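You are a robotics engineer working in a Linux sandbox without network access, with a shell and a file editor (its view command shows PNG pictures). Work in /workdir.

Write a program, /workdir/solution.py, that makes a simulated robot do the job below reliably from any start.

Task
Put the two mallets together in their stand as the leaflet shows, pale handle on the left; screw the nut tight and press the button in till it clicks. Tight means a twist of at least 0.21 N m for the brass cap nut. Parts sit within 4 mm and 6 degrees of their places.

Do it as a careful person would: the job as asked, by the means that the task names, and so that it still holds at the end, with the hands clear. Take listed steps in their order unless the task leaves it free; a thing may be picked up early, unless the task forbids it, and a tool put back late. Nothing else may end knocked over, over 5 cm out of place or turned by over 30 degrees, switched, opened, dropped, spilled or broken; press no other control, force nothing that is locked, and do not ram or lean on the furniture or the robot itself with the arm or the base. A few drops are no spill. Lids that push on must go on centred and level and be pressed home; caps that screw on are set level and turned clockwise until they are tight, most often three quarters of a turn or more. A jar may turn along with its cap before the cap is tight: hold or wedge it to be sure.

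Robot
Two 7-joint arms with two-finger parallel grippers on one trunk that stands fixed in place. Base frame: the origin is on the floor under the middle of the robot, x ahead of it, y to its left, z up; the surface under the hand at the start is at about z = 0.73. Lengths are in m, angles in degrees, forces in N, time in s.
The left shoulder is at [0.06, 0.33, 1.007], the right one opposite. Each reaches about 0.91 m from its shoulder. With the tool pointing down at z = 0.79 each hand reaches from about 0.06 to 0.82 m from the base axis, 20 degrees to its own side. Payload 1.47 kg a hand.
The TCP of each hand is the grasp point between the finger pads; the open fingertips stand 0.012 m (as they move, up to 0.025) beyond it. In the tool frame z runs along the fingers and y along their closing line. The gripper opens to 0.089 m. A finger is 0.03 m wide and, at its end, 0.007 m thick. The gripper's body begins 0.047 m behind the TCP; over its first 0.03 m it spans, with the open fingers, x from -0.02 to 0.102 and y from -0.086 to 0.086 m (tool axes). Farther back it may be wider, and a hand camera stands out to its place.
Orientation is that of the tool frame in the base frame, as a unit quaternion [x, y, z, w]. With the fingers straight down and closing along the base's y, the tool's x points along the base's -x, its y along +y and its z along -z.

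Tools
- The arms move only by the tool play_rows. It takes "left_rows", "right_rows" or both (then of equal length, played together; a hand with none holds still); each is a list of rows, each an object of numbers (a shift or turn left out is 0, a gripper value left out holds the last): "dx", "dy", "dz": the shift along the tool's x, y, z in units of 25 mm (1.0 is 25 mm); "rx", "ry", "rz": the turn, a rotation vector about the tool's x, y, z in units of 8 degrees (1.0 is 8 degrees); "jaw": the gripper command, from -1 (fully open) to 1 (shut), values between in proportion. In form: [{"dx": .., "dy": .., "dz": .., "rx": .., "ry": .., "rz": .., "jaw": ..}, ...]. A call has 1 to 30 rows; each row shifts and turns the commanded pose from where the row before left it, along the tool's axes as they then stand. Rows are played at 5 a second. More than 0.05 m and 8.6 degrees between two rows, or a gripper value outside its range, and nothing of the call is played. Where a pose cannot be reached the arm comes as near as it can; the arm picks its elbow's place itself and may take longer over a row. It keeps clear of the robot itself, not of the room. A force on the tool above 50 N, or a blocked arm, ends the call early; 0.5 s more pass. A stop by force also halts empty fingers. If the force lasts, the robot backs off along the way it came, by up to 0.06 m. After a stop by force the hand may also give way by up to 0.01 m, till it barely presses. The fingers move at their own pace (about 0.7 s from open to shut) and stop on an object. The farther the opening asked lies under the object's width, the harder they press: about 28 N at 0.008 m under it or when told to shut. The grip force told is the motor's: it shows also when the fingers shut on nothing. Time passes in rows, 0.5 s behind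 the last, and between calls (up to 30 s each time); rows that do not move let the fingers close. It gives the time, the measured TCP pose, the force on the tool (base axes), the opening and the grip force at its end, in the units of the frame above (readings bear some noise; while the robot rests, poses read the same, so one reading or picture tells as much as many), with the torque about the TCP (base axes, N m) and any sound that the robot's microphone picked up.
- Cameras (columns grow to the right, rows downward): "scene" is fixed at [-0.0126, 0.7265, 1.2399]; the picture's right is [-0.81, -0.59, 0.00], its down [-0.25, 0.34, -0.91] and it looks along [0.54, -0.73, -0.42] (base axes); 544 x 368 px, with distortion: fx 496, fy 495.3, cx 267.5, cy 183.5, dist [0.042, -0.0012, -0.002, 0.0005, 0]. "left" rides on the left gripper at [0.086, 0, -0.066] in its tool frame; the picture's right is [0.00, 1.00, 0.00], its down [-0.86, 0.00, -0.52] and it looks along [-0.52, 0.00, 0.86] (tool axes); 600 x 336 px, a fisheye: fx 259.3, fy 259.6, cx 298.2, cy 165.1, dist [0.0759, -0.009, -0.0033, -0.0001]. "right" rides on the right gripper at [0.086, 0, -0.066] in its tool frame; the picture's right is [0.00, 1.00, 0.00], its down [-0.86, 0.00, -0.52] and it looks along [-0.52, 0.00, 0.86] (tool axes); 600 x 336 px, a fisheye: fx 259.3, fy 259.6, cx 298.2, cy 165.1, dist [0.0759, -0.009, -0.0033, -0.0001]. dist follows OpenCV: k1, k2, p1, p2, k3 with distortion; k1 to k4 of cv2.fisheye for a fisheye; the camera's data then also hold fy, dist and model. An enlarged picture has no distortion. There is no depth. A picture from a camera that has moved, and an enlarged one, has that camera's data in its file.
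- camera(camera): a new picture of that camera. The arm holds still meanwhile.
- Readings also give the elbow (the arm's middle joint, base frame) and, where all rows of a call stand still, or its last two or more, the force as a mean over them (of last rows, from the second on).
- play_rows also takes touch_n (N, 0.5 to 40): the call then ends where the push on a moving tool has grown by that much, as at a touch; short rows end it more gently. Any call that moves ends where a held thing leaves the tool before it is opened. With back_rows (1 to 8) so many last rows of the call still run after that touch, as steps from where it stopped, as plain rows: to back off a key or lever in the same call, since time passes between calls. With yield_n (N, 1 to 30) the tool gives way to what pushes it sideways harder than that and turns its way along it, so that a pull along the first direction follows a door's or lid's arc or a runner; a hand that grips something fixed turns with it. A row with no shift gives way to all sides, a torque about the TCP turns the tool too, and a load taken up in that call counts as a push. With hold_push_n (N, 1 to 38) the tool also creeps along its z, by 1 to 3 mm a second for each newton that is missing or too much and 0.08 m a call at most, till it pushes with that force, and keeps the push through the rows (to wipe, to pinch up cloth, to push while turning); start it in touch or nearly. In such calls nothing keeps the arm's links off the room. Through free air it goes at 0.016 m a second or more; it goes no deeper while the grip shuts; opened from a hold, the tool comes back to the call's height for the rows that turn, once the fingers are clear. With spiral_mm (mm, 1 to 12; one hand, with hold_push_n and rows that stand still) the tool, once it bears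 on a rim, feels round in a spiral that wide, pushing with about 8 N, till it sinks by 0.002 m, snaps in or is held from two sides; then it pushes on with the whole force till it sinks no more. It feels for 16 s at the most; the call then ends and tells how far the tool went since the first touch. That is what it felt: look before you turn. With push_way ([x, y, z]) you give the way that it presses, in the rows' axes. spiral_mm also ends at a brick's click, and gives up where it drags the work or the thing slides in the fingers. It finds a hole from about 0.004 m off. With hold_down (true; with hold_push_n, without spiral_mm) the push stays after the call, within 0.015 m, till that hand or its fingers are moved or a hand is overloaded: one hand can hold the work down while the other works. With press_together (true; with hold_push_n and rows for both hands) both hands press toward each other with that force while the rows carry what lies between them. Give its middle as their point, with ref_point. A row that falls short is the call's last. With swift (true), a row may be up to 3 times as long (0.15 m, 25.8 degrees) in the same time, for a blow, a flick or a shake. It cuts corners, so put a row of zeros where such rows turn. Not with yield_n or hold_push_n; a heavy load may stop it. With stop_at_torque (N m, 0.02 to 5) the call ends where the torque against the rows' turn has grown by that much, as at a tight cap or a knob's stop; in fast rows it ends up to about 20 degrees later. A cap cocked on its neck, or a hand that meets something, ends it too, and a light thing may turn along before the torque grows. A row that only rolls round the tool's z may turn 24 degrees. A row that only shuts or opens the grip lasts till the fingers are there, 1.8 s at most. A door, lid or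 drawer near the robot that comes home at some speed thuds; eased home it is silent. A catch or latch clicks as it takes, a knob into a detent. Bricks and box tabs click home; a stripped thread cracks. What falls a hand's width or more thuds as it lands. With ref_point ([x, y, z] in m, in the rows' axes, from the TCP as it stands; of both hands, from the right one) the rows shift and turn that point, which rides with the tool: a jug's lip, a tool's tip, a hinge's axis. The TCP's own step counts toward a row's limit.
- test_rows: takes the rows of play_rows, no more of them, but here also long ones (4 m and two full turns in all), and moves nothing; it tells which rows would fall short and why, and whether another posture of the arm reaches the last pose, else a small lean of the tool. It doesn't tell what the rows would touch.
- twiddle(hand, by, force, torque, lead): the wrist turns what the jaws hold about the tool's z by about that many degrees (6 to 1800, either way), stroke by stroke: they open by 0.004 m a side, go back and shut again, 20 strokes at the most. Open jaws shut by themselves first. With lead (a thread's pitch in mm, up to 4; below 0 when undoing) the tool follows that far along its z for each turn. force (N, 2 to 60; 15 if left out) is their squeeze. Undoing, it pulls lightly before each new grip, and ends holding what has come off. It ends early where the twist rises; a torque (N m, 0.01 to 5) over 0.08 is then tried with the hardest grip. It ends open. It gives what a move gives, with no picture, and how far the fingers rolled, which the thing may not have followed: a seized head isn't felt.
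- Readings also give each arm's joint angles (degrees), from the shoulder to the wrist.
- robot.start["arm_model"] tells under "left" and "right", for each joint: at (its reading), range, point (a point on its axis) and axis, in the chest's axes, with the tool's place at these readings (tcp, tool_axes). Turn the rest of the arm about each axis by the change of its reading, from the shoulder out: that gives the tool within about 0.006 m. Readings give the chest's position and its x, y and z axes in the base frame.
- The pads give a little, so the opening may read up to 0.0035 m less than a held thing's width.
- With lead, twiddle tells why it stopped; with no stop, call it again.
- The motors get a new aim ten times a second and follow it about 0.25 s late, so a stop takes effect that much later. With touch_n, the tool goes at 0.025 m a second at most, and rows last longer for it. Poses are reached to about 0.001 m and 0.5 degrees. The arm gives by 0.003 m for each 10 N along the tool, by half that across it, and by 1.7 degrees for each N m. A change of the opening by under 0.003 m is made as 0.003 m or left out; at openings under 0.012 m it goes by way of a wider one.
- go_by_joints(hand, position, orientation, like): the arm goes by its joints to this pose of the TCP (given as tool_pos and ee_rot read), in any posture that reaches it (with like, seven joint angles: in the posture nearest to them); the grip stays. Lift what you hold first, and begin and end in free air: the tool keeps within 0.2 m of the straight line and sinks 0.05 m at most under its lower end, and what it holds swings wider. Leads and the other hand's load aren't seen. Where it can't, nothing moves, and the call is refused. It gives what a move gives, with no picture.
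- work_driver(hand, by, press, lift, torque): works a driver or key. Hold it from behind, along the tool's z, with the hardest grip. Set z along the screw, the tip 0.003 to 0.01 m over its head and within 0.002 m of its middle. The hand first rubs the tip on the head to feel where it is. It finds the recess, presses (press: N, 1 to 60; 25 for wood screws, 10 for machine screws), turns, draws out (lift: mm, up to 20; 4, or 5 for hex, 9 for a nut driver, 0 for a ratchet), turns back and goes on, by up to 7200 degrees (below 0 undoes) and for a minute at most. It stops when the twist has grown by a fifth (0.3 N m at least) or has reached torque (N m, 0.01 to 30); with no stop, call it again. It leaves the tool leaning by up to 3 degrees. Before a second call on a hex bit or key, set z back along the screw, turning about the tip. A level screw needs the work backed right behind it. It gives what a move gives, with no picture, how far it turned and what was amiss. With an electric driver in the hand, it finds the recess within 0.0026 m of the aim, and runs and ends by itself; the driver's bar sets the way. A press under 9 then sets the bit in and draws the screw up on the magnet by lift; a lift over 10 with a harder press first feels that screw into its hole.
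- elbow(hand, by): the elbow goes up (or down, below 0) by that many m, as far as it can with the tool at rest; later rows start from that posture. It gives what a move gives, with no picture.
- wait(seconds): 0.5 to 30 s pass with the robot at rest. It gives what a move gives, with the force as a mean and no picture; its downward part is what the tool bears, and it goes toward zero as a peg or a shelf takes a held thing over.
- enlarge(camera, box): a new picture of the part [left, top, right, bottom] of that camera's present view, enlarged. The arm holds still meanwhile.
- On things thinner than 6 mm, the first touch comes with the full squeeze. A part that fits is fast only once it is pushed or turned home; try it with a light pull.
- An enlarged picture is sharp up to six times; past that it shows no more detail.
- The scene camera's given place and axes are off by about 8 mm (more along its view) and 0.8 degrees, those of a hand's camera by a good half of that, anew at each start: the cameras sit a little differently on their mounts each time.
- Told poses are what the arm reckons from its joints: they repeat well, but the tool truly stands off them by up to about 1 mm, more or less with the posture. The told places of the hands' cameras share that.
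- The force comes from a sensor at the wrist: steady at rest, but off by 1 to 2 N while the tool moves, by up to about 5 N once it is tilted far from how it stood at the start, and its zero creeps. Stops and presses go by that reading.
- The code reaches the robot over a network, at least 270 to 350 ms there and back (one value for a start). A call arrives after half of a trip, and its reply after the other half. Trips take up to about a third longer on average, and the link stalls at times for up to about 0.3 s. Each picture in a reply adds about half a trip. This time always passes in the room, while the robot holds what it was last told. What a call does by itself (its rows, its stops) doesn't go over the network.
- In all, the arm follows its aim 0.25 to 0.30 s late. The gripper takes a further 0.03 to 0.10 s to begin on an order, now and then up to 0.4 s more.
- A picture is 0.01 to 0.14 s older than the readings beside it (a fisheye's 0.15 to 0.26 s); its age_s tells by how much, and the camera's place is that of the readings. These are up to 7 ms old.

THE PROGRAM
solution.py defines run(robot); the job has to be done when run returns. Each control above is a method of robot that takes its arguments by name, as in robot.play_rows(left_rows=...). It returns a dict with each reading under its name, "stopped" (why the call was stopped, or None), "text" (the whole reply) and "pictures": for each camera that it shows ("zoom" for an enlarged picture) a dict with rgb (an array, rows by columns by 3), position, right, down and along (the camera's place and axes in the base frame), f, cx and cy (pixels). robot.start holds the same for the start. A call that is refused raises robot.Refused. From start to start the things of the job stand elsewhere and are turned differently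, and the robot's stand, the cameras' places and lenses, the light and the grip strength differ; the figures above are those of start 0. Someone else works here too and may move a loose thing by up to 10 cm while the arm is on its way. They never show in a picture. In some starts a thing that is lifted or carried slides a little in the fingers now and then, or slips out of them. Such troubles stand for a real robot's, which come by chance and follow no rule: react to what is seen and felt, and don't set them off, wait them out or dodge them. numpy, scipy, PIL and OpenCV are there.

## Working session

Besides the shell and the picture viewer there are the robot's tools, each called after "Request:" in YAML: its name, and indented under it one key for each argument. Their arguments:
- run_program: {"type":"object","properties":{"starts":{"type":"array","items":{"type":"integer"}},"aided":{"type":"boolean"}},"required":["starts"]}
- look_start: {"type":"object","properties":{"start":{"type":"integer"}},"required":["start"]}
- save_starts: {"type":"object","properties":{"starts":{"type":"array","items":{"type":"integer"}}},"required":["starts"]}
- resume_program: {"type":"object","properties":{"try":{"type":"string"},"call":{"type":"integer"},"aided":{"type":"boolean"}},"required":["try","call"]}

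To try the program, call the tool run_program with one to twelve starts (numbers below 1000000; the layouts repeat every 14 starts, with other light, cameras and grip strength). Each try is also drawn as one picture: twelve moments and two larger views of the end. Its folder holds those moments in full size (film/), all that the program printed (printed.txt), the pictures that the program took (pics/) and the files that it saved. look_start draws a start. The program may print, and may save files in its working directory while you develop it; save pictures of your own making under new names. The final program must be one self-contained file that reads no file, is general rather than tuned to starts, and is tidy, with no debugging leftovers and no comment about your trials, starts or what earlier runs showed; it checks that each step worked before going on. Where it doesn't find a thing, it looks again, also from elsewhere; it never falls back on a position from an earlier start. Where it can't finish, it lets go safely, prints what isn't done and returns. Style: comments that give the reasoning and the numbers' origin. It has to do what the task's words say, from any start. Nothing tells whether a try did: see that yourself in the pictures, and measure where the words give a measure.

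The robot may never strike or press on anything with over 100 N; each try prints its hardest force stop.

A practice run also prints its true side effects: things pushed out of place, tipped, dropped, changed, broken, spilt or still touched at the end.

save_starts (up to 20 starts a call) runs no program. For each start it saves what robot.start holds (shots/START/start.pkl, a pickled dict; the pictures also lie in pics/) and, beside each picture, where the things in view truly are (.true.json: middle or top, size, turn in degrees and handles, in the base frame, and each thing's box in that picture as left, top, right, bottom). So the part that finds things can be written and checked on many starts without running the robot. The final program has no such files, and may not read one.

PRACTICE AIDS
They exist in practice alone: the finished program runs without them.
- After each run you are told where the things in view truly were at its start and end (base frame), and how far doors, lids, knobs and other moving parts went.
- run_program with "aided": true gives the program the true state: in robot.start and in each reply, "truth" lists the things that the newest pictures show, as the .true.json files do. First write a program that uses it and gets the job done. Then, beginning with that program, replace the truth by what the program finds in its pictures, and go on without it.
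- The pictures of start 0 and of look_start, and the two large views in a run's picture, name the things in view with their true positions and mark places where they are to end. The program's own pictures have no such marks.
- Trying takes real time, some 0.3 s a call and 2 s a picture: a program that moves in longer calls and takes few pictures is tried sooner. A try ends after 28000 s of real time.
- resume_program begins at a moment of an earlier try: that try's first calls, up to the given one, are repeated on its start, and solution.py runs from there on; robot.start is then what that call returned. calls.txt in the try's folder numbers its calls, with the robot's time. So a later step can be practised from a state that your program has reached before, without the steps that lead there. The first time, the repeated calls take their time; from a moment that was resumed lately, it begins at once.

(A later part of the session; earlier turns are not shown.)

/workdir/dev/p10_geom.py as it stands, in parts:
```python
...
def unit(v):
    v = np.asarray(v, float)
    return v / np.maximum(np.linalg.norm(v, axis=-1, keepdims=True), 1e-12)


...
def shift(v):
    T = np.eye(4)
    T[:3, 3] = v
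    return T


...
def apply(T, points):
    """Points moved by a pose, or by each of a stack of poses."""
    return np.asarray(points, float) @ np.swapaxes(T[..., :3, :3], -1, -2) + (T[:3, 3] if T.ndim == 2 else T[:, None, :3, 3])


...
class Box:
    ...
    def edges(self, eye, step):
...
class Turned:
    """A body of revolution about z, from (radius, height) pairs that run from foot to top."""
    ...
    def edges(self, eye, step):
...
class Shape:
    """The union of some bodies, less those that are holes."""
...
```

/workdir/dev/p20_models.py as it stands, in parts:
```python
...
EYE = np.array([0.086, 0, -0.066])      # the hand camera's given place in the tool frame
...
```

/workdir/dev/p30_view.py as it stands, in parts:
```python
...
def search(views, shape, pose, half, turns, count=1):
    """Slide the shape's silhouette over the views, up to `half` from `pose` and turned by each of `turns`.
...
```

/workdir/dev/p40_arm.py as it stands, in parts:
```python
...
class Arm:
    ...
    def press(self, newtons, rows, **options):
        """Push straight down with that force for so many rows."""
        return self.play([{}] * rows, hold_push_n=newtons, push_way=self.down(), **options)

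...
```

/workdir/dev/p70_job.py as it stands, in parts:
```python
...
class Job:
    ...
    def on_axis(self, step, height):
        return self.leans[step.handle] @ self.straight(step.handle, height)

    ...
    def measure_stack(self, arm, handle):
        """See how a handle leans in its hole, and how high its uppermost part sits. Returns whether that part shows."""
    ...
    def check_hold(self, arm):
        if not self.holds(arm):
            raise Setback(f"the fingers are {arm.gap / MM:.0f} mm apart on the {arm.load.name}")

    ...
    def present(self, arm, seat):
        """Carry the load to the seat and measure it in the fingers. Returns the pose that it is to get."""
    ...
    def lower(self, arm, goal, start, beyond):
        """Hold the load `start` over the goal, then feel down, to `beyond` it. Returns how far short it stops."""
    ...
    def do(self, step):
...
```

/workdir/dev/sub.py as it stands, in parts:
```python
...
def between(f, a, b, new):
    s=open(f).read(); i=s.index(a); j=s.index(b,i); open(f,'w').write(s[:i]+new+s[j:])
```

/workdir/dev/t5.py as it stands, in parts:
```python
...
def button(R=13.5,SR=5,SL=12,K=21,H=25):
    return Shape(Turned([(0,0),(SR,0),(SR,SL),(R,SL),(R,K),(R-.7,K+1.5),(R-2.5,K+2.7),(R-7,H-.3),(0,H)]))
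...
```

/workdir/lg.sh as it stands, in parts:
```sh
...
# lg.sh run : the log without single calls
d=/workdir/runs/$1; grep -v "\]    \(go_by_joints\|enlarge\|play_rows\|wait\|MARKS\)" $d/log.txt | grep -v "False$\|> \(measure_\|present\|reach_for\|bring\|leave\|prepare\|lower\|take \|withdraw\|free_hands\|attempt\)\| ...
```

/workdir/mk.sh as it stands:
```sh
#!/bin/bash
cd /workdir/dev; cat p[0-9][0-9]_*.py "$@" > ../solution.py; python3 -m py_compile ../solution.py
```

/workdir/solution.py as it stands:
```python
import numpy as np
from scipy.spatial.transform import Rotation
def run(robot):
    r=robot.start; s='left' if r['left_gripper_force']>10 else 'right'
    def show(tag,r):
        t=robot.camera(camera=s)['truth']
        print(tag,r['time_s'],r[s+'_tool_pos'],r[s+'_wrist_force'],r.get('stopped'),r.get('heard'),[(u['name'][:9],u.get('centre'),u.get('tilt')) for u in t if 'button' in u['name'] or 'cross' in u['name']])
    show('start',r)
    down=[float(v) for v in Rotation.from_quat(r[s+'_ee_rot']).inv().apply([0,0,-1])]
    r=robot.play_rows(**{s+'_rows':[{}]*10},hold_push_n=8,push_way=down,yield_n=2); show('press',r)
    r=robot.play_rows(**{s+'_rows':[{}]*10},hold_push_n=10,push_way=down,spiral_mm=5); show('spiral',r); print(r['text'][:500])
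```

```bash
cd /workdir; cat > /tmp/st.py <<'E'
import re,glob,numpy as np,collections
R=collections.defaultdict(list)
for f in glob.glob('/workdir/runs/0[23][2459]_start*/log.txt'):
    prev=''
    for l in open(f):
        if 'LOAD' in l: prev=l.split('LOAD')[1].split('mark')[0].strip(); pe=re.search(r'truth-err \[(.*?)\]',l); pc=int(l[1:].split()[0])
        if 'STACK' in l and 'True' in l and prev and int(l[1:].split()[0])==pc+1:
            m=re.search(r'\) \[(.*?)\]',l); e=re.search(r'truth-err \[(.*?)\]',l)
            if m and e and pe: R[prev].append([float(x) for x in m.group(1).split()][:3]+[float(x) for x in e.group(1).split()]+[float(x) for x in pe.group(1).split()])
for k,v in R.items():
    v=np.array(v); print(k,len(v),'v',v[:,:3].mean(0).round(1),v[:,:3].std(0).round(1),'stack err',v[:,3:6].mean(0).round(1),v[:,3:6].std(0).round(1),'load err',v[:,6:].mean(0).round(1),v[:,6:].std(0).round(1),'rel',(v[:,6:]-v[:,3:6]).mean(0).round(1),(v[:,6:]-v[:,3:6]).std(0).round(1))
E
python3 /tmp/st.py
```

```text
first ferrule 22 v [ 0.2 -0.2 -0.1] [0.5 0.7 0.4] stack err [-0.  -0.1 -0.5] [0.5 0.6 0.4] load err [-0.1 -0.  -0.1] [0.6 0.5 0.6] rel [-0.   0.   0.4] [0.5 0.5 0.3]
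second ferrule 21 v [ 0.  -0.   0.2] [0.6 0.7 0.3] stack err [-0.1  0.  -0.2] [0.6 0.9 0.3] load err [-0.1  0.1 -0.1] [0.6 0.8 0.5] rel [-0.   0.   0.2] [0.5 0.6 0.4]
dark head 20 v [ 0.2 -0.2  0.1] [0.8 0.8 0.3] stack err [-0.1 -0.3 -0.3] [0.7 0.7 0.3] load err [ 0.2 -0.3 -0.1] [0.6 0.6 0.5] rel [0.3 0.  0.2] [0.7 0.6 0.3]
cap nut 20 v [ 0.6 -1.5  0.5] [0.7 0.9 0.4] stack err [ 0.  -0.4 -0.3] [0.6 0.6 0.7] load err [-0.8  0.5 -0.5] [0.6 0.6 0.6] rel [-0.8  0.9 -0.2] [0.6 0.4 0.6]
cross head 20 v [0.2 0.6 0.1] [1.4 1.3 1. ] stack err [-0.2  0.  -0.3] [0.7 0.6 1. ] load err [-0.3 -0.3 -0.5] [0.6 0.5 0.4] rel [-0.1 -0.3 -0.2] [0.4 0.4 1.1]
button 92 v [-0.4  0.3 -0.8] [0.6 0.6 0.4] stack err [-0.1 -0.1 -1.2] [0.5 0.6 0.4] load err [-0.2 -0.  -0.7] [0.9 0.6 0.9] rel [-0.1  0.1  0.4] [0.8 0.6 0.9]
```

```bash
cd /workdir/dev; rm -rf /tmp/dev_bak5; mkdir /tmp/dev_bak5; cp p*.py d_*.py /tmp/dev_bak5; cat > /tmp/e.py <<'E'
from sub import *
between('p20_models.py','NUT = Shape(','FULL_GAP =','''NUT = Shape(Turned([(0, 0), (14.4, 0), (15.1, 0.7), (15.1, 10.5), (12.7, 12.2), (10.5, 13.7), (7.5, 15.3), (3.7, 16.6),
                    (0, 17.1)], "brass"))
BUTTON = Shape(Turned([(0, 0), (4.2, 0), (5, 0.8), (5, 13), (13.5, 13), (14, 13.5), (14, 21), (13.3, 22.3), (11.5, 23.5),
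                       (6.9, 24.6), (0, 25)], "dark"))

''')
between('p70_job.py','''        # A part that has slid on by 40 mm drops''','''            if -5 * MM < short < play:''','''        # A part that has slid on by 40 mm drops the rest of the way, and the button's peg stays upright once it
        # is 2 mm in. The nut has only its first thread to go onto.
        play = 2.5 * MM if part is self.bench.nut else 4 * MM
        # A picture tells distance worst, and would err in the same way again: later tries aim nearer and farther.
        for farther in (0, 1.2 * MM, -1.2 * MM, 0):
            seat = self.seat(step)
            goal = self.present(arm, seat)
            if part is not step.handle:
                # If the load hides the handle after all, the lean that was last seen has to do.
                self.measure_stack(arm, step.handle)
                goal = self.on_axis(step, step.let_go) @ inv(seat.pose) @ goal
            sight = unit((goal[:3, 3] - apply(goal @ inv(arm.load_pose), EYE)) * [1, 1, 0])
            short = self.lower(arm, shift(farther * sight) @ goal, depth + 4 * MM, 7 * MM)
            if part is not self.bench.nut and play < short < depth + 3 * MM:
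                # It binds, or rests on a chamfer: push it on, giving way to the sides.
                arm.press(8, 25, yield_n=2)
                self.check_hold(arm)
                short = (arm.pose @ arm.load_pose)[2, 3] - goal[2, 3]
''')
E
cat sub.py; PYTHONPATH=. python3 /tmp/e.py; sed -n '/def bring/,/def leave/p' p70_job.py; sed -n 60,135p p50_bench.py
```

```text
def sub(f, a, b, n=1):
    s=open(f).read(); assert s.count(a)>=1, (f,a); open(f,'w').write(s.replace(a,b) if n==0 else s.replace(a,b,n))
def between(f, a, b, new):
    s=open(f).read(); i=s.index(a); j=s.index(b,i); open(f,'w').write(s[:i]+new+s[j:])
    def bring(self, arm, step):
        """Bring the load onto its handle, or into its hole, as far as it goes by itself."""
        part, depth = step.part, (step.meets - step.let_go) * MM
        # A part that has slid on by 40 mm drops the rest of the way, and the button's peg stays upright once it
        # is 2 mm in. The nut has only its first thread to go onto.
        play = 2.5 * MM if part is self.bench.nut else 4 * MM
        # A picture tells distance worst, and would err in the same way again: later tries aim nearer and farther.
        for farther in (0, 1.2 * MM, -1.2 * MM, 0):
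            seat = self.seat(step)
            goal = self.present(arm, seat)
            if part is not step.handle:
                # If the load hides the handle after all, the lean that was last seen has to do.
                self.measure_stack(arm, step.handle)
                goal = self.on_axis(step, step.let_go) @ inv(seat.pose) @ goal
            sight = unit((goal[:3, 3] - apply(goal @ inv(arm.load_pose), EYE)) * [1, 1, 0])
            short = self.lower(arm, shift(farther * sight) @ goal, depth + 4 * MM, 7 * MM)
            if part is not self.bench.nut and play < short < depth + 3 * MM:
                # It binds, or rests on a chamfer: push it on, giving way to the sides.
                arm.press(8, 25, yield_n=2)
                self.check_hold(arm)
                short = (arm.pose @ arm.load_pose)[2, 3] - goal[2, 3]
            if -5 * MM < short < play:
                return
            arm.slide(shift((seat.rise + HOVER - max(short, -6 * MM)) * goal[:3, 2]) @ arm.pose)
            self.check_hold(arm)
        raise Setback(f"the {part.name} does not go into its place")

    def leave(self, arm, step):
            self.holds += [(middle @ shift(41 * MM * X) @ turn(X, roll + slant), (8 * MM, 0), True)
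                           for roll in (0, -90) for slant in slants]
        else:
            self.holds = [(middle @ turn(Z, slant), (0, half), bool(slant)) for slant in (0, *slants)]

    def is_propped(self, pose):
        return np.abs(angle(pose[:3, 2], Z) - self.tilts).min() > 2


class Bench:
    # What the cameras search: the part of the table that the arms can reach.
    MIDDLE, HALF = np.array([0.64, 0.0, TABLE]), np.array([0.27, 0.58])
    CELL = 8 * MM

    def __init__(self):
        self.stand, self.block = Thing("stand", STAND, 180), Thing("fittings block", BLOCK, 180)
        # The leaflet is light, so keep well off it.
        self.leaflet = Thing("leaflet", LEAFLET, 360, 6 * MM)
        self.pale = Part("pale handle", PALE_HANDLE, (132, 164), 22, [90])
        self.brown = Part("brown handle", BROWN_HANDLE, (132, 164), 22, [90])
        self.cradles = {handle: Thing("cradle", CRADLE) for handle in (self.pale, self.brown)}
        self.ferrules = [Part(f"{which} ferrule", FERRULE, (1, 13), 32, [0, 90], [(45, 0)]) for which in ("first", "second")]
        self.head = Part("dark head", DARK_HEAD, (38, 62), 55, [0, 86, 180])
        self.nut = Part("cap nut", NUT, (0.5, 10.5), 30, [0, 90, 180], [(45, 0), (105, 90)])
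        self.cross = Part("cross head", CROSS_HEAD, (6, 40), 46, [0, 90], period=180)
        self.button = Part("button", BUTTON, (13, 22), 27.8, [0, 55, 90, 180], [(105, 90)])
        self.parts = [self.pale, self.brown, *self.ferrules, self.head, self.nut, self.cross, self.button]
        self.things = [self.stand, self.leaflet, self.block, *self.cradles.values(), *self.parts]
        # Until the table has been seen, anything up to 0.12 m high may be on it, and the leaflet at its back.
        cells = grid(self.MIDDLE, self.HALF, self.CELL)
        self.set_clutter(np.where(cells[..., 0] > 0.7, 0.27, 0.12))
        self.bare = np.zeros(cells.shape[:2], bool)
        self.let_downs = []     # (part, place) wherever a closer look did not show the part

    def known(self, but=()):
        return [t for t in self.things if t.pose is not None and t not in but]

    def holder(self, points):
        """The stand or the block, if the body with these points rests on it."""
        under = np.r_[points[:, :2].mean(0), points[:, 2].min() - 3 * MM]
        return next((t for t in (self.stand, self.block) if t.pose is not None and t.distance(under) < 0), None)

    def front(self):
        """The x of the table's near edge, or of the nearest place that is searched."""
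        return grid(self.MIDDLE, self.HALF, self.CELL)[self.bare, 0].min(initial=self.MIDDLE[0])

    # --- room
    def set_clutter(self, heights):
        """Keep the distance to the nearest unnamed thing for each cell of the space over the table."""
        taken = np.pad(heights[..., None] > np.arange(48) * self.CELL, ((10, 10), (10, 10), (0, 0)))
        self.clutter = (ndimage.distance_transform_edt(~taken) - 0.5) * self.CELL if taken.any() else np.ones(taken.shape)
        self.corner = self.MIDDLE - np.r_[(np.array(taken.shape[:2]) - 1) / 2 * self.CELL, 0]

    def to_clutter(self, points):
        cell = np.clip(np.round((points - self.corner) / self.CELL).astype(int), 0, np.array(self.clutter.shape) - 1)
        return self.clutter[tuple(np.moveaxis(cell, -1, 0))]

    def clearance(self, points, but=()):
        """How far each point is from the nearest thing on the table."""
        return np.min([self.to_clutter(points)] + [t.distance(points) for t in self.known(but)], 0)

    def room(self, points, radii, ignore=()):
        """For each set of balls: below 0 if one comes too near to something, else up to 1 for ample room."""
        radii = np.broadcast_to(radii, points.shape[:2])
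        # Fingertips are meant to come within 2 mm of the table; from all else 12 mm beyond its berth is ample.
        shares = [(points[..., 2] - radii - TABLE).min(1) / (0.5 * MM) - 1, (self.to_clutter(points) - radii).min(1) / (12 * MM)]
        # Until the stand is found, take the wall and the shelf to be as near as they can be.
        at_stand = points - (self.MIDDLE - 0.07 * X + 0.17 * Y if self.stand.pose is None else self.stand.pose[:3, 3])
        shares += [(box.distance(apply(box.back, at_stand)) - radii).min(1) / (30 * MM) for box in WALL_AND_SHELF]
        for thing in self.known(ignore):
            gap = np.sqrt(((points - thing.middle) ** 2).sum(2)) - thing.shape.radius - radii
            near = gap < thing.berth + 12 * MM
            gap[near] = thing.distance(points[near]) - radii[near]
            shares.append((gap.min(1) - thing.berth) / (12 * MM))
        worst = np.min(shares, 0)
        return np.where(worst < 0, worst, np.sqrt(np.clip(shares, 0, 1).prod(0)))
```

```bash
cd /workdir/dev; sed -n 1,58p p10_geom.py; OMP_NUM_THREADS=1 timeout 560 python3 t44.py nut | awk '{print $NF, $(NF-3), $(NF-2), $(NF-1)}' | tr '\n' ';'; ../mk.sh d_log.py
```

```text
import contextlib
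import functools
import itertools
from collections import Counter, namedtuple

import cv2
import numpy as np
from scipy import ndimage
from scipy.optimize import least_squares
from scipy.sparse.csgraph import shortest_path
from scipy.spatial import cKDTree
from scipy.spatial.transform import Rotation

# ---------------------------------------------------------------------------
# Geometry. A pose is a 4 x 4 matrix in the base frame; lengths are in metres.
# ---------------------------------------------------------------------------
MM = 0.001
X, Y, Z = np.eye(3)


def norm(v):
    return float(np.linalg.norm(v))


def unit(v):
    v = np.asarray(v, float)
    return v / np.maximum(np.linalg.norm(v, axis=-1, keepdims=True), 1e-12)


def turn(axis, degrees=1.0):
    """Pose that turns about `axis` by its length times `degrees`."""
    T = np.eye(4)
    T[:3, :3] = cv2.Rodrigues(np.radians(degrees) * np.asarray(axis, float))[0]
    return T


def shift(v):
    T = np.eye(4)
    T[:3, 3] = v
    return T


def inv(T):
    return np.linalg.inv(T)


def apply(T, points):
    """Points moved by a pose, or by each of a stack of poses."""
    return np.asarray(points, float) @ np.swapaxes(T[..., :3, :3], -1, -2) + (T[:3, 3] if T.ndim == 2 else T[:, None, :3, 3])


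def nudge(v):
    """Pose from three shifts (mm) and three turns (degrees)."""
    return shift(np.asarray(v[:3]) * MM) @ turn(v[3:6])


def rotvec(T):
    """The turn of a pose as a rotation vector in degrees."""
0.74 2.5 -0.9 -0.7];0.75 1.1 0.4 -0.1];0.73 [-0.2 -0.8 -0.8];0.68 1.1 0.3 -1.6];0.47 2.1 1. -2.9];0.71 [-0.4 0.2 -0.8];0.54 0.6 0.2 -1.9];0.73 0.8 -0. ];0.72 [-0.7 -1.3 -0.9];0.76 0.2 0.3 -0.7];0.72 0.1 -0. -0.1];0.6 [-0. 0.7 -0.6];0.76 0.4 0. ];0.51 2. -0.6 -1.9];0.71 0.1 0.5 -0.3];0.73 [-0.3 -0.1 0.1];0.69 0.7 0. ];0.81 1. 0.5 -1.4];0.57 0.3 -0.1 0.8];0.67 0. -0. ];0.6 [-1.7 0.9 1.1];0.72 [-0.3 0.8 -0.2];0.77 [-0.2 -0.5 -0.7];0.75 [-0.1 -0.1 -0.4];0.73 -0.3 -0. ];0.77 0.4 -0.2 -0.5];0.63 [-0.2 -0.1 -0.4];0.71 0.6 0. ];0.51 2.5 0.7 -2.7];0.72 [-0.2 0.2 0.6];0.75 [-0.3 0.2 -0.5];0.73 [-0.7 0.1 -1.4];0.72 0.2 -0.7 -0.5];0.73 0.6 -0.1 0.4];0.75 [-0. -0.1 -0.2];0.7 [-0.4 -0.5 0.5];0.74 [-0.1 -0.2 -0.9];0.71 [-0.5 -0.6 0.4];
```

```bash
cd /workdir/dev; cat > p05_head.py <<'E'
"""Put two mallets together in their stand, as the leaflet shows.

The pale handle goes into the left hole and gets a ferrule, the dark head and the brass cap nut; the brown handle
goes into the right hole and gets a ferrule, the cross head and the button.

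All things are found in the hand cameras' pictures: first by colour and silhouette, then to about 0.5 mm by fitting
a model of the thing to the picture's edges. The stand serves to calibrate both cameras. Each part is looked at again
before it is gripped, measured in the fingers, lowered by feel onto its handle as that handle really leans, and seen
in its place afterwards. When any of this fails, the hands are freed, the table is searched afresh, and the job goes
on from the state that the pictures show.
"""
E
../mk.sh d_log.py; head -14 ../solution.py
```

```text
"""Put two mallets together in their stand, as the leaflet shows.

The pale handle goes into the left hole and gets a ferrule, the dark head and the brass cap nut; the brown handle
goes into the right hole and gets a ferrule, the cross head and the button.

All things are found in the hand cameras' pictures: first by colour and silhouette, then to about 0.5 mm by fitting
a model of the thing to the picture's edges. The stand serves to calibrate both cameras. Each part is looked at again
before it is gripped, measured in the fingers, lowered by feel onto its handle as that handle really leans, and seen
in its place afterwards. When any of this fails, the hands are freed, the table is searched afresh, and the job goes
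on from the state that the pictures show.
"""
import contextlib
import functools
import itertools
```

Request:
run_program:
  starts: [140,141,142,143,144,145,146,147]

```text
start 140: the program ran to its end; ended at 847 s after 307 calls; force stops 0; side effects: none; picture: runs/035_start140/film.png
truly, at the start (base frame, m): pale studded handle middle [0.548, 0.295, 0.758], turned -116.0 degrees; brass ferrule middle [0.52, -0.163, 0.757], turned -85.0 degrees; dark tapered head middle [0.509, -0.011, 0.767], turned -11.0 degrees; brown bored handle middle [0.562, 0.366, 0.758], turned -116.0 degrees; brass ferrule middle [0.525, -0.213, 0.757], turned -85.0 degrees; pale cross head middle [0.691, -0.347, 0.753], turned -173.0 degrees; brass cap nut middle [0.529, -0.26, 0.758], turned -85.0 degrees; dark wooden button middle [0.452, -0.213, 0.742], turned 68.0 degrees; fittings block middle [0.527, -0.235, 0.74], turned -85.0 degrees; handle cradle middle [0.528, 0.344, 0.741], turned -116.0 degrees; mallet leaflet middle [0.792, -0.021, 0.863], turned -96.0 degrees
truly, at the end (base frame, m): pale studded handle middle [0.625, 0.13, 0.847], turned -41.0 degrees; brass ferrule middle [0.625, 0.13, 0.865], turned -98.0 degrees; dark tapered head middle [0.625, 0.13, 0.909], turned -21.0 degrees; brown bored handle middle [0.625, 0.01, 0.828], turned -46.0 degrees; brass ferrule middle [0.624, 0.01, 0.865], turned -84.0 degrees; pale cross head middle [0.624, 0.01, 0.895], turned -91.0 degrees; brass cap nut middle [0.625, 0.13, 0.955], turned -119.0 degrees; dark wooden button middle [0.624, 0.01, 0.918], turned 69.0 degrees; handle cradle middle [0.528, 0.344, 0.741], turned -116.0 degrees; pale segment middle [0.475, -0.519, 0.741],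 turned -80.0 degrees; fittings block middle [0.527, -0.235, 0.74], turned -85.0 degrees; pale segment middle [0.547, -0.519, 0.741], turned -82.0 degrees; pale segment middle [0.475, -0.597, 0.741], turned -106.0 degrees; red segment middle [0.547, -0.597, 0.741], turned -115.0 degrees
Both mallets stand assembled; the nut is tight, the button in.
calls 307 time 846.4 cpu 197

start 141: the program ran to its end; ended at 780 s after 278 calls; force stops 0; side effects: none; picture: runs/035_start141/film.png
truly, at the start (base frame, m): pale studded handle middle [0.589, 0.324, 0.758], turned -55.0 degrees; brass ferrule middle [0.516, -0.127, 0.757], turned -85.0 degrees; dark tapered head middle [0.444, 0.007, 0.767], turned -95.0 degrees; brown bored handle middle [0.534, 0.37, 0.758], turned -55.0 degrees; brass ferrule middle [0.52, -0.177, 0.757], turned -85.0 degrees; pale cross head middle [0.695, -0.049, 0.753], turned -75.0 degrees; brass cap nut middle [0.524, -0.224, 0.758], turned -85.0 degrees; dark wooden button middle [0.748, -0.169, 0.742], turned -90.0 degrees; fittings block middle [0.522, -0.199, 0.74], turned -85.0 degrees; handle cradle middle [0.537, 0.33, 0.741], turned -55.0 degrees
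truly, at the end (base frame, m): pale studded handle middle [0.625, 0.129, 0.847], turned -38.0 degrees; brass ferrule middle [0.625, 0.01, 0.865], turned -85.0 degrees; dark tapered head middle [0.625, 0.129, 0.909], turned 130.0 degrees; brown bored handle middle [0.625, 0.01, 0.828], turned -45.0 degrees; brass ferrule middle [0.625, 0.129, 0.865], turned 142.0 degrees; pale cross head middle [0.625, 0.01, 0.895], turned -91.0 degrees; brass cap nut middle [0.625, 0.129, 0.955], turned -104.0 degrees; dark wooden button middle [0.625, 0.01, 0.918], turned -91.0 degrees; handle cradle middle [0.537, 0.33, 0.741], turned -55.0 degrees; pale segment middle [0.475, -0.519, 0.741], turned -80.0 degrees; fittings block middle [0.522, -0.199, 0.74], turned -85.0 degrees; pale segment middle [0.547, -0.519, 0.741], turned -82.0 degrees; pale segment middle [0.475, -0.597, 0.741], turned -106.0 degrees; red segment middle [0.547, -0.597, 0.741], turned -115.0 degrees
Both mallets stand assembled; the nut is tight, the button in.
calls 278 time 779.6 cpu 187

start 142: the program ran to its end; ended at 823 s after 306 calls; force stops 0; side effects: none; picture: runs/035_start142/film.png
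truly, at the start (base frame, m): pale studded handle middle [0.67, 0.266, 0.758], turned -106.0 degrees; brass ferrule middle [0.599, -0.171, 0.757], turned -82.0 degrees; dark tapered head middle [0.612, 0.005, 0.767], turned -70.0 degrees; brown bored handle middle [0.671, 0.338, 0.758], turned -106.0 degrees; brass ferrule middle [0.606, -0.22, 0.757], turned -82.0 degrees; pale cross head middle [0.746, -0.287, 0.753], turned -54.0 degrees; brass cap nut middle [0.612, -0.267, 0.758], turned -82.0 degrees; dark wooden button middle [0.536, -0.437, 0.742], turned -2.0 degrees; handle cradle middle [0.642, 0.31, 0.741], turned -106.0 degrees; fittings block middle [0.609, -0.242, 0.74], turned -82.0 degrees
truly, at the end (base frame, m): pale studded handle middle [0.675, 0.08, 0.847], turned -140.0 degrees; brass ferrule middle [0.675, 0.08, 0.865], turned -30.0 degrees; dark tapered head middle [0.675, 0.079, 0.909], turned -110.0 degrees; brown bored handle middle [0.675, -0.04, 0.828], turned -120.0 degrees; brass ferrule middle [0.674, -0.041, 0.865], turned -84.0 degrees; pale cross head middle [0.674, -0.04, 0.895], turned 89.0 degrees; brass cap nut middle [0.675, 0.08, 0.955], turned -73.0 degrees; dark wooden button middle [0.675, -0.04, 0.918], turned -1.0 degrees; pale segment middle [0.525, -0.569, 0.741], turned -80.0 degrees; fittings block middle [0.609, -0.242, 0.74], turned -82.0 degrees; handle cradle middle [0.642, 0.31, 0.741], turned -106.0 degrees; pale segment middle [0.597, -0.569, 0.741], turned -82.0 degrees
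Both mallets stand assembled; the nut is tight, the button in.
calls 306 time 822.8 cpu 180

start 143: the program ran to its end; ended at 2373 s after 824 calls; force stops 0; side effects: none; picture: runs/035_start143/film.png
truly, at the start (base frame, m): pale studded handle middle [0.535, 0.274, 0.758], turned -119.0 degrees; brass ferrule middle [0.529, -0.132, 0.757], turned -89.0 degrees; dark tapered head middle [0.439, -0.287, 0.767], turned -33.0 degrees; brown bored handle middle [0.553, 0.345, 0.758], turned -119.0 degrees; brass ferrule middle [0.529, -0.182, 0.757], turned -89.0 degrees; pale cross head middle [0.641, -0.188, 0.753], turned 153.0 degrees; brass cap nut middle [0.529, -0.229, 0.758], turned -89.0 degrees; dark wooden button middle [0.495, -0.385, 0.742], turned 5.0 degrees; fittings block middle [0.529, -0.204, 0.74], turned -89.0 degrees; handle cradle middle [0.518, 0.324, 0.741], turned -119.0 degrees
truly, at the end (base frame, m): pale studded handle middle [0.625, 0.13, 0.847], turned -36.0 degrees; brass ferrule middle [0.625, 0.129, 0.865], turned -174.0 degrees; dark tapered head middle [0.626, 0.129, 0.909], turned -88.0 degrees; brown bored handle middle [0.625, 0.009, 0.828], turned -46.0 degrees; brass ferrule middle [0.625, 0.01, 0.865], turned -104.0 degrees; pale cross head middle [0.625, 0.01, 0.895], turned -90.0 degrees; brass cap nut middle [0.625, 0.13, 0.955], turned -78.0 degrees; dark wooden button middle [0.496, 0.1, 0.744], turned 0.0 degrees; handle cradle middle [0.518, 0.324, 0.741], turned -119.0 degrees; pale segment middle [0.475, -0.519, 0.741], turned -80.0 degrees; fittings block middle [0.529, -0.204, 0.74], turned -90.0 degrees; pale segment middle [0.547, -0.519, 0.741], turned -82.0 degrees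; pale segment middle [0.475, -0.597, 0.741], turned -106.0 degrees; red segment middle [0.547, -0.597, 0.741], turned -115.0 degrees
Setback: the fingers shut to 0 mm on the button.
Setback: the button cannot be made out in the fingers.
Setback: the button cannot be made out in the fingers.
Setback: the button cannot be made out in the fingers.
Setback: the button cannot be made out in the fingers.
Setback: the button cannot be made out in the fingers.
Setback: the button cannot be made out in the fingers.
Setback: the button cannot be made out in the fingers.
Setback: the button cannot be made out in the fingers.
Setback: the button cannot be made out in the fingers.
Setback: the button cannot be made out in the fingers.
Setback: the button cannot be made out in the fingers.
Not done: button.
calls 824 time 2372.8 cpu 841

start 144: the program ran to its end; ended at 848 s after 307 calls; force stops 0; side effects: none; picture: runs/035_start144/film.png
truly, at the start (base frame, m): pale studded handle middle [0.532, 0.348, 0.758], turned -91.0 degrees; brass ferrule middle [0.621, -0.121, 0.757], turned -114.0 degrees; dark tapered head middle [0.713, -0.173, 0.767], turned -48.0 degrees; brown bored handle middle [0.514, 0.418, 0.758], turned -91.0 degrees; brass ferrule middle [0.6, -0.167, 0.757], turned -114.0 degrees; pale cross head middle [0.459, -0.022, 0.753], turned 65.0 degrees; brass cap nut middle [0.581, -0.21, 0.758], turned -114.0 degrees; dark wooden button middle [0.546, 0.012, 0.742], turned 24.0 degrees; fittings block middle [0.591, -0.187, 0.74], turned -114.0 degrees; pale segment middle [0.475, -0.469, 0.741], turned -80.0 degrees; handle cradle middle [0.493, 0.383, 0.741], turned -91.0 degrees; pale segment middle [0.547, -0.469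, 0.741], turned -82.0 degrees
truly, at the end (base frame, m): pale studded handle middle [0.625, 0.179, 0.847], turned -20.0 degrees; brass ferrule middle [0.625, 0.06, 0.865], turned -114.0 degrees; dark tapered head middle [0.625, 0.179, 0.909], turned 122.0 degrees; brown bored handle middle [0.625, 0.06, 0.828], turned -46.0 degrees; brass ferrule middle [0.625, 0.18, 0.865], turned 20.0 degrees; pale cross head middle [0.625, 0.06, 0.895], turned 89.0 degrees; brass cap nut middle [0.625, 0.179, 0.955], turned -130.0 degrees; dark wooden button middle [0.624, 0.06, 0.918], turned 23.0 degrees; handle cradle middle [0.493, 0.383, 0.741], turned -91.0 degrees; pale segment middle [0.475, -0.469, 0.741], turned -80.0 degrees; pale segment middle [0.547, -0.469, 0.741], turned -82.0 degrees; pale segment middle [0.475, -0.547, 0.741], turned -106.0 degrees; red segment middle [0.547, -0.547, 0.741], turned -115.0 degrees; dark segment middle [0.475, -0.625, 0.741], turned -91.0 degrees; fittings block middle [0.591, -0.187, 0.74], turned -114.0 degrees
Setback: the fingers met something on their way to the dark head.
Both mallets stand assembled; the nut is tight, the button in.
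calls 307 time 847.5 cpu 203

start 145: the program ran to its end; ended at 1078 s after 397 calls; force stops 0; side effects: none; picture: runs/035_start145/film.png
truly, at the start (base frame, m): pale studded handle middle [0.598, 0.279, 0.758], turned -116.0 degrees; brass ferrule middle [0.665, -0.222, 0.757], turned -100.0 degrees; dark tapered head middle [0.739, 0.036, 0.767], turned -174.0 degrees; brown bored handle middle [0.612, 0.35, 0.758], turned -116.0 degrees; brass ferrule middle [0.656, -0.271, 0.757], turned -100.0 degrees; pale cross head middle [0.538, -0.093, 0.753], turned -37.0 degrees; brass cap nut middle [0.648, -0.317, 0.758], turned -100.0 degrees; dark wooden button middle [0.499, -0.413, 0.742], turned 35.0 degrees; fittings block middle [0.653, -0.292, 0.74], turned -100.0 degrees; pale segment middle [0.525, -0.569, 0.741], turned -80.0 degrees; pale segment middle [0.597, -0.569, 0.741], turned -82.0 degrees; handle cradle middle [0.578, 0.328, 0.741], turned -116.0 degrees; pale segment middle [0.525, -0.647, 0.741], turned -106.0 degrees; red segment middle [0.597, -0.647, 0.741], turned -115.0 degrees
truly, at the end (base frame, m): pale studded handle middle [0.675, 0.079, 0.847], turned -116.0 degrees; brass ferrule middle [0.676, 0.08, 0.865], turned 106.0 degrees; dark tapered head middle [0.675, 0.079, 0.909], turned 94.0 degrees; brown bored handle middle [0.675, -0.04, 0.828], turned -103.0 degrees; brass ferrule middle [0.675, -0.04, 0.865], turned -99.0 degrees; pale cross head middle [0.674, -0.04, 0.895], turned 91.0 degrees; brass cap nut middle [0.675, 0.079, 0.955], turned -44.0 degrees; dark wooden button middle [0.675, -0.04, 0.918], turned 141.0 degrees; handle cradle middle [0.578, 0.328, 0.741], turned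 -116.0 degrees; pale segment middle [0.525, -0.569, 0.741], turned -80.0 degrees; fittings block middle [0.653, -0.293, 0.74], turned -100.0 degrees; pale segment middle [0.597, -0.569, 0.741], turned -82.0 degrees
Setback: the cap nut slipped out of the fingers.
Setback: the cap nut slipped out of the fingers.
Both mallets stand assembled; the nut is tight, the button in.
calls 397 time 1078.0 cpu 275

start 146: the program ran to its end; ended at 2257 s after 790 calls; force stops 0; side effects: none; picture: runs/035_start146/film.png
truly, at the start (base frame, m): pale studded handle middle [0.693, 0.235, 0.758], turned -121.0 degrees; brass ferrule middle [0.619, -0.212, 0.757], turned -107.0 degrees; dark tapered head middle [0.555, -0.067, 0.767], turned 78.0 degrees; brown bored handle middle [0.713, 0.305, 0.758], turned -121.0 degrees; brass ferrule middle [0.604, -0.259, 0.757], turned -107.0 degrees; pale cross head middle [0.487, -0.318, 0.753], turned 99.0 degrees; brass cap nut middle [0.59, -0.304, 0.758], turned -107.0 degrees; dark wooden button middle [0.658, -0.102, 0.75], turned -86.0 degrees; fittings block middle [0.598, -0.28, 0.74], turned -107.0 degrees
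truly, at the end (base frame, m): pale studded handle middle [0.675, 0.079, 0.847], turned -138.0 degrees; brass ferrule middle [0.675, -0.04, 0.865], turned -107.0 degrees; dark tapered head middle [0.675, 0.079, 0.909], turned 76.0 degrees; brown bored handle middle [0.675, -0.04, 0.828], turned -120.0 degrees; brass ferrule middle [0.675, 0.079, 0.865], turned -175.0 degrees; pale cross head middle [0.675, -0.04, 0.895], turned -90.0 degrees; brass cap nut middle [0.675, 0.079, 0.955], turned -109.0 degrees; dark wooden button middle [0.675, -0.04, 0.918], turned 75.0 degrees; fittings block middle [0.598, -0.28, 0.74], turned -107.0 degrees; pale segment middle [0.525, -0.569, 0.741], turned -80.0 degrees; pale segment middle [0.597, -0.569, 0.741], turned -82.0 degrees
Setback: the button slipped out of the fingers.
Setback: the first ferrule slipped out of the fingers.
Setback: the button cannot be made out in the fingers.
Setback: the button slipped out of the fingers.
Setback: the button cannot be made out in the fingers.
Setback: the button cannot be made out in the fingers.
Setback: the button cannot be made out in the fingers.
Setback: the button cannot be made out in the fingers.
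Setback: the button cannot be made out in the fingers.
Setback: the button cannot be made out in the fingers.
Setback: the button slipped out of the fingers.
Setback: no arm could take the button as it lay.
Both mallets stand assembled; the nut is tight, the button in.
calls 789 time 2257.2 cpu 828

start 147: the program ran to its end; ended at 889 s after 328 calls; force stops 0; side effects: none; picture: runs/035_start147/film.png
truly, at the start (base frame, m): pale studded handle middle [0.558, 0.259, 0.758], turned -90.0 degrees; brass ferrule middle [0.457, -0.059, 0.757], turned -72.0 degrees; dark tapered head middle [0.606, -0.137, 0.767], turned 38.0 degrees; brown bored handle middle [0.539, 0.329, 0.758], turned -90.0 degrees; brass ferrule middle [0.473, -0.107, 0.757], turned -72.0 degrees; pale cross head middle [0.744, -0.256, 0.753], turned 79.0 degrees; brass cap nut middle [0.487, -0.151, 0.758], turned -72.0 degrees; dark wooden button middle [0.573, -0.014, 0.742], turned -10.0 degrees; fittings block middle [0.479, -0.128, 0.74], turned -72.0 degrees; pale segment middle [0.475, -0.519, 0.741], turned -80.0 degrees; handle cradle middle [0.519, 0.294, 0.741], turned -90.0 degrees; pale segment middle [0.547, -0.519, 0.741], turned -82.0 degrees
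truly, at the end (base frame, m): pale studded handle middle [0.625, 0.13, 0.847], turned -51.0 degrees; brass ferrule middle [0.625, 0.13, 0.865], turned -94.0 degrees; dark tapered head middle [0.625, 0.13, 0.909], turned 17.0 degrees; brown bored handle middle [0.625, 0.01, 0.828], turned -46.0 degrees; brass ferrule middle [0.626, 0.01, 0.865], turned -72.0 degrees; pale cross head middle [0.626, 0.01, 0.895], turned 90.0 degrees; brass cap nut middle [0.625, 0.13, 0.955], turned -109.0 degrees; dark wooden button middle [0.625, 0.01, 0.918], turned -9.0 degrees; handle cradle middle [0.519, 0.294, 0.741], turned -90.0 degrees; pale segment middle [0.475, -0.519, 0.741], turned -80.0 degrees; pale segment middle [0.547, -0.519, 0.741], turned -82.0 degrees; pale segment middle [0.475, -0.597, 0.741], turned -106.0 degrees; fittings block middle [0.479, -0.128, 0.74], turned -72.0 degrees; red segment middle [0.547, -0.597, 0.741], turned -115.0 degrees
Setback: the cap nut slipped out of the fingers.
Both mallets stand assembled; the nut is tight, the button in.
calls 327 time 889.0 cpu 237
```

```bash
cd /workdir; for s in 143 146; do echo == $s; grep "fits mark\|LOAD button\|SETBACK\|> take button\|EXAMINE button" runs/035_start$s/log.txt | sed 's/np.float64//g; s/array//g; s/ cpu[0-9]*//; s/truth-err/err/; s/  */ /g' | cut -c1-130 | head -24; done; for s in 140 141 142 144 145 147; do grep "LOAD button\|LOAD cap" runs/035_start$s/log.txt | sed 's/ cpu[0-9]*//; s/  */ /g' | cut -c1-100; grep -c "< lower" runs/035_start$s/log.txt; done
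```

```text
== 143
[260 729s] > take button plan(1.81 right tilt 0 at [ 0. -0. 34.7])
[264 745s] EXAMINE button mark 1.57 (c0.84 e0.74) moved [-0.3 0.4 0.3] 
[270 756s] < SETBACK take the fingers shut to 0 mm on the button
[296 814s] > take button plan(4.76 right tilt 60 at [ 3.2 0. 12.5])
[303 856s] EXAMINE button mark 1.63 (c0.80 e0.83) moved [-1.9 0.7 0.1] 
[316 880s] LOAD button mark 1.10 (c0.45 e0.68) [ 0.3 -0. 0.9 -0. -0.5 -0.1] 55 
[322 896s] > take button plan(4.41 right tilt 0 at [25.5 0. 17.2])
[324 898s] EXAMINE button mark 1.21 (c0.59 e0.62) moved [-0.1 -2.9 0.2] 
[336 919s] < SETBACK measure_load the button cannot be made out in the fingers
[336 919s] fits mark 0.02 (c0.01 e0.02) [ -5.3 -0. -16.3 -0. 9.2 -0.1]
[367 995s] > take button plan(4.41 right tilt 0 at [25.5 0. 17.2])
[372 1032s] EXAMINE button mark 1.25 (c0.63 e0.62) moved [-0.2 -0.1 0.1] 
[380 1049s] < SETBACK measure_load the button cannot be made out in the fingers
[380 1049s] fits mark 0.02 (c0.01 e0.02) [-12.1 0.4 -8. -0. -20. 0.1]
[412 1132s] > take button plan(4.41 right tilt 0 at [25.5 0. 17.2])
[418 1174s] EXAMINE button mark 1.27 (c0.65 e0.61) moved [-0.6 0.2 0.1] 
[431 1198s] < SETBACK measure_load the button cannot be made out in the fingers
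[431 1198s] fits mark 0.03 (c0.01 e0.03) [ -3.8 0. -17.8 0. 7.8 0.1]
[465 1281s] > take button plan(4.41 right tilt 0 at [25.5 0. 17.2])
[471 1322s] EXAMINE button mark 1.24 (c0.62 e0.62) moved [0.3 0.5 0.4] 
[481 1342s] < SETBACK measure_load the button cannot be made out in the fingers
[481 1342s] fits mark 0.03 (c0.01 e0.03) [ -1.4 0.1 -18.2 -0. 10.7 -0. ]
[512 1418s] > take button plan(4.42 right tilt 0 at [25.5 0. 17.2])
[518 1459s] EXAMINE button mark 1.22 (c0.60 e0.62) moved [ 0.5 -0.6 0.2] 
== 146
[39 84s] > take button plan(1.72 right tilt 0 at [ 8. 0. 30.7])
[44 123s] EXAMINE button mark 1.36 (c0.56 e0.83) moved [-0.5 -1.4 0. ] 
[50 135s] < SETBACK take the button slipped out of the fingers
[64 159s] > take button plan(3.23 right tilt 15 at [-1.5 0. 6.3])
[69 198s] EXAMINE button mark 1.08 (c0.58 e0.51) moved [-0.7 0.2 -0.1] 
[80 222s] LOAD button mark 1.12 (c0.50 e0.62) [-0.2 0.7 -0.4 0. 0.4 -0. ] 55 
[155 390s] < SETBACK take the first ferrule slipped out of the fingers
[346 966s] > take button plan(4.51 left tilt 0 at [25.5 0. 17.2])
[352 987s] EXAMINE button mark 1.33 (c0.71 e0.62) moved [-1.2 0.3 0.5] 
[365 1015s] < SETBACK measure_load the button cannot be made out in the fingers
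[365 1015s] fits mark 0.04 (c0.01 e0.06) [ 19.2 -0.8 -5.9 0.1 -22.6 -0.3]
[369 1032s] < SETBACK put_back the button slipped out of the fingers
[394 1090s] > take button plan(4.69 right tilt 60 at [ 3.2 0. 12.5])
[401 1132s] EXAMINE button mark 1.52 (c0.83 e0.69) moved [-0.7 -0.1 -0.2] 
[412 1154s] LOAD button mark 1.13 (c0.47 e0.67) [ 0. -0.6 0.8 0.2 -0.7 0.4] 55 
[420 1172s] > take button plan(4.49 right tilt 0 at [25.5 0. 17.2])
[422 1176s] EXAMINE button mark 1.18 (c0.56 e0.63) moved [0.7 0.2 0.3] 
[430 1193s] < SETBACK measure_load the button cannot be made out in the fingers
[430 1193s] fits mark 0.00 (c0.00 e0.01) [ 6.4 -0.5 -19.9 -0. 4.6 -0.1]
[464 1283s] > take button plan(4.49 right tilt 0 at [25.5 0. 17.2])
[469 1322s] EXAMINE button mark 1.19 (c0.57 e0.63) moved [ 0.1 -0.7 0.5] 
[478 1340s] < SETBACK measure_load the button cannot be made out in the fingers
[478 1340s] fits mark 0.00 (c0.00 e0.01) [ -1.7 -0.7 -17.3 -0. 12.7 -0. ]
[512 1428s] > take button plan(4.50 right tilt 0 at [25.5 0. 17.2])
[173 419s] LOAD cap nut mark 1.39 (c0.67 e0.72) [ 0.2 -0.2 0. 0.4 -1.4 -0. ] 28 
[200 465s] LOAD cap nut mark 1.35 (c0.61 e0.74) [-0.2 0.7 -0.9 0.1 -1.3 0. ] 1 
[210 484s] LOAD cap nut mark 1.32 (c0.59 e0.74) [ 0.3 -0.8 0.7 0. -0.2 0. ] 1 
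[269 760s] LOAD button mark 1.17 (c0.39 e0.88) [-0.6 0.4 0. 0.5 -0.8 0. ] 1 
9
[168 373s] LOAD cap nut mark 1.29 (c0.59 e0.70) [-0. 0. -1.2 -0.3 -1.5 -0. ] 28 
[178 397s] LOAD cap nut mark 1.30 (c0.59 e0.71) [ 0.2 0.5 0.3 -0. 0.2 0. ] 1 
[244 693s] LOAD button mark 1.15 (c0.39 e0.85) [ 1. -0.5 -1.3 0.1 -0.8 0. ] 1 
8
[173 390s] LOAD cap nut mark 1.41 (c0.70 e0.72) [-0.8 0.4 0.2 -0.2 -0.6 -0. ] 1 
[198 433s] LOAD cap nut mark 1.30 (c0.60 e0.71) [-0.5 -0.2 0.6 -0.1 -1.7 0. ] 1 
[210 453s] LOAD cap nut mark 1.30 (c0.61 e0.70) [-0.6 -0.5 -0.5 0. 0.1 0. ] 1 
[267 733s] LOAD button mark 0.97 (c0.27 e0.86) [-0.4 -0.1 -0.7 -0.1 0.2 -0. ] 1 
9
[188 434s] LOAD cap nut mark 1.32 (c0.65 e0.67) [-0.6 -0.6 0.2 0.1 -0.8 -0. ] 55 
[207 473s] LOAD cap nut mark 1.32 (c0.60 e0.73) [ 0.4 0.9 -0.4 -0.7 -1.2 -0. ] 1 
[216 492s] LOAD cap nut mark 1.31 (c0.61 e0.70) [-0.2 -0.6 0.2 -0.1 -0. 0. ] 28 
[274 766s] LOAD button mark 1.09 (c0.37 e0.81) [ 0.3 0.5 -0.8 -0.2 0.1 -0.1] 1 
9
[228 539s] LOAD cap nut mark 1.40 (c0.65 e0.76) [-0.4 0.1 1.7 -0.1 -5.9 -0.3] 1 
[231 543s] LOAD cap nut mark 1.37 (c0.62 e0.75) [-0.4 -0.5 0.7 0. 0.7 0. ] 1 
[293 691s] LOAD cap nut mark 1.36 (c0.61 e0.75) [-0.6 -0.3 0.4 -0.2 -1.3 -0. ] 1 
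[305 712s] LOAD cap nut mark 1.31 (c0.56 e0.76) [ 0.6 -0.3 -0.3 -0.1 0.2 -0. ] 1 
[360 989s] LOAD button mark 0.99 (c0.29 e0.83) [ 1.4 -0.1 -0.4 -0.1 0.9 -0. ] 1 
10
[54 131s] LOAD button mark 1.33 (c0.51 e0.87) [ 0.4 -0.5 -0.2 -0. -0.7 -0. ] 1 
[220 510s] LOAD cap nut mark 1.46 (c0.69 e0.78) [ 0.6 0.7 4.7 -0. -0.9 0. ] 1 
[234 535s] LOAD cap nut mark 1.42 (c0.67 e0.75) [-0.2 -0.2 -0.3 -0.1 -0.1 0. ] 1 
[292 808s] LOAD button mark 1.04 (c0.40 e0.67) [-1.3 0.8 0.9 0.5 -1. 0. ] 55 
9
```

```bash
cd /workdir; sed -n '/^\[260 729/,/^\[271 /p' runs/035_start143/log.txt | sed 's/np.float64//g; s/array//g; s/ cpu[0-9]*//; s/  */ /g' | cut -c1-230 | tail -12; python3 - <<'E'
import cv2,numpy as np
fs=['143/ov0264','143/ov0303','143/ov0316','143/ov0324','143/ov0336','146/ov0352','146/ov0365','146/ov0430']
ims=[cv2.resize(cv2.imread(f'/workdir/runs/035_start{f}.png'),(400,400)) for f in fs]
cv2.imwrite('/tmp/m.png',np.vstack([np.hstack(ims[:4]),np.hstack(ims[4:])]))
E
```

```text
[264 745s] EXAMINE button mark 1.57 (c0.84 e0.74) moved [-0.3 0.4 0.3] 
[265 746s] play_rows right {'right_rows': 1} [ 0.4949 -0.3828 0.8255] F [-0.4, -0.2, -1.0] M [0.04, -0.05, 0.0] gap 0.0415 0.1 
[266 750s] play_rows right {'right_rows': 4, 'touch_n': 5} [ 0.4952 -0.3831 0.7645] F [-0.2, -0.2, -0.7] M [0.03, -0.01, 0.0] gap 0.0415 0.0 
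[267 751s] play_rows right {'right_rows': 1} [ 0.4952 -0.383 0.7647] F [-0.2, -0.3, -0.7] M [0.06, -0.01, 0.0] gap 0.0415 0.0 
[267 751s] < reach_for [ 0.4952 -0.3834 0.825 ]
[268 752s] play_rows right {'right_rows': 1} [ 0.4954 -0.3832 0.7649] F [-0.3, 0.0, -0.7] M [0.0, -0.02, 0.0] gap 0.0 21.5 
[269 754s] play_rows right {'right_rows': 1} [ 0.4953 -0.3833 0.7649] F [-0.3, -0.1, -0.7] M [0.02, -0.02, 0.01] gap 0.0412 0.0 
[270 756s] play_rows right {'right_rows': 4} [ 0.4951 -0.3838 0.8254] F [-0.5, -0.2, -0.6] M [0.03, -0.06, 0.0] gap 0.0412 0.1 
[270 756s] < SETBACK take the fingers shut to 0 mm on the button
[270 756s] > attempt
[270 756s] > free_hands
[271 757s] wait right {'seconds': 1} [ 0.4952 -0.3838 0.8251] F [-0.4, -0.1, -0.8] M [0.01, -0.05, 0.0] gap 0.0412 0.2 
```

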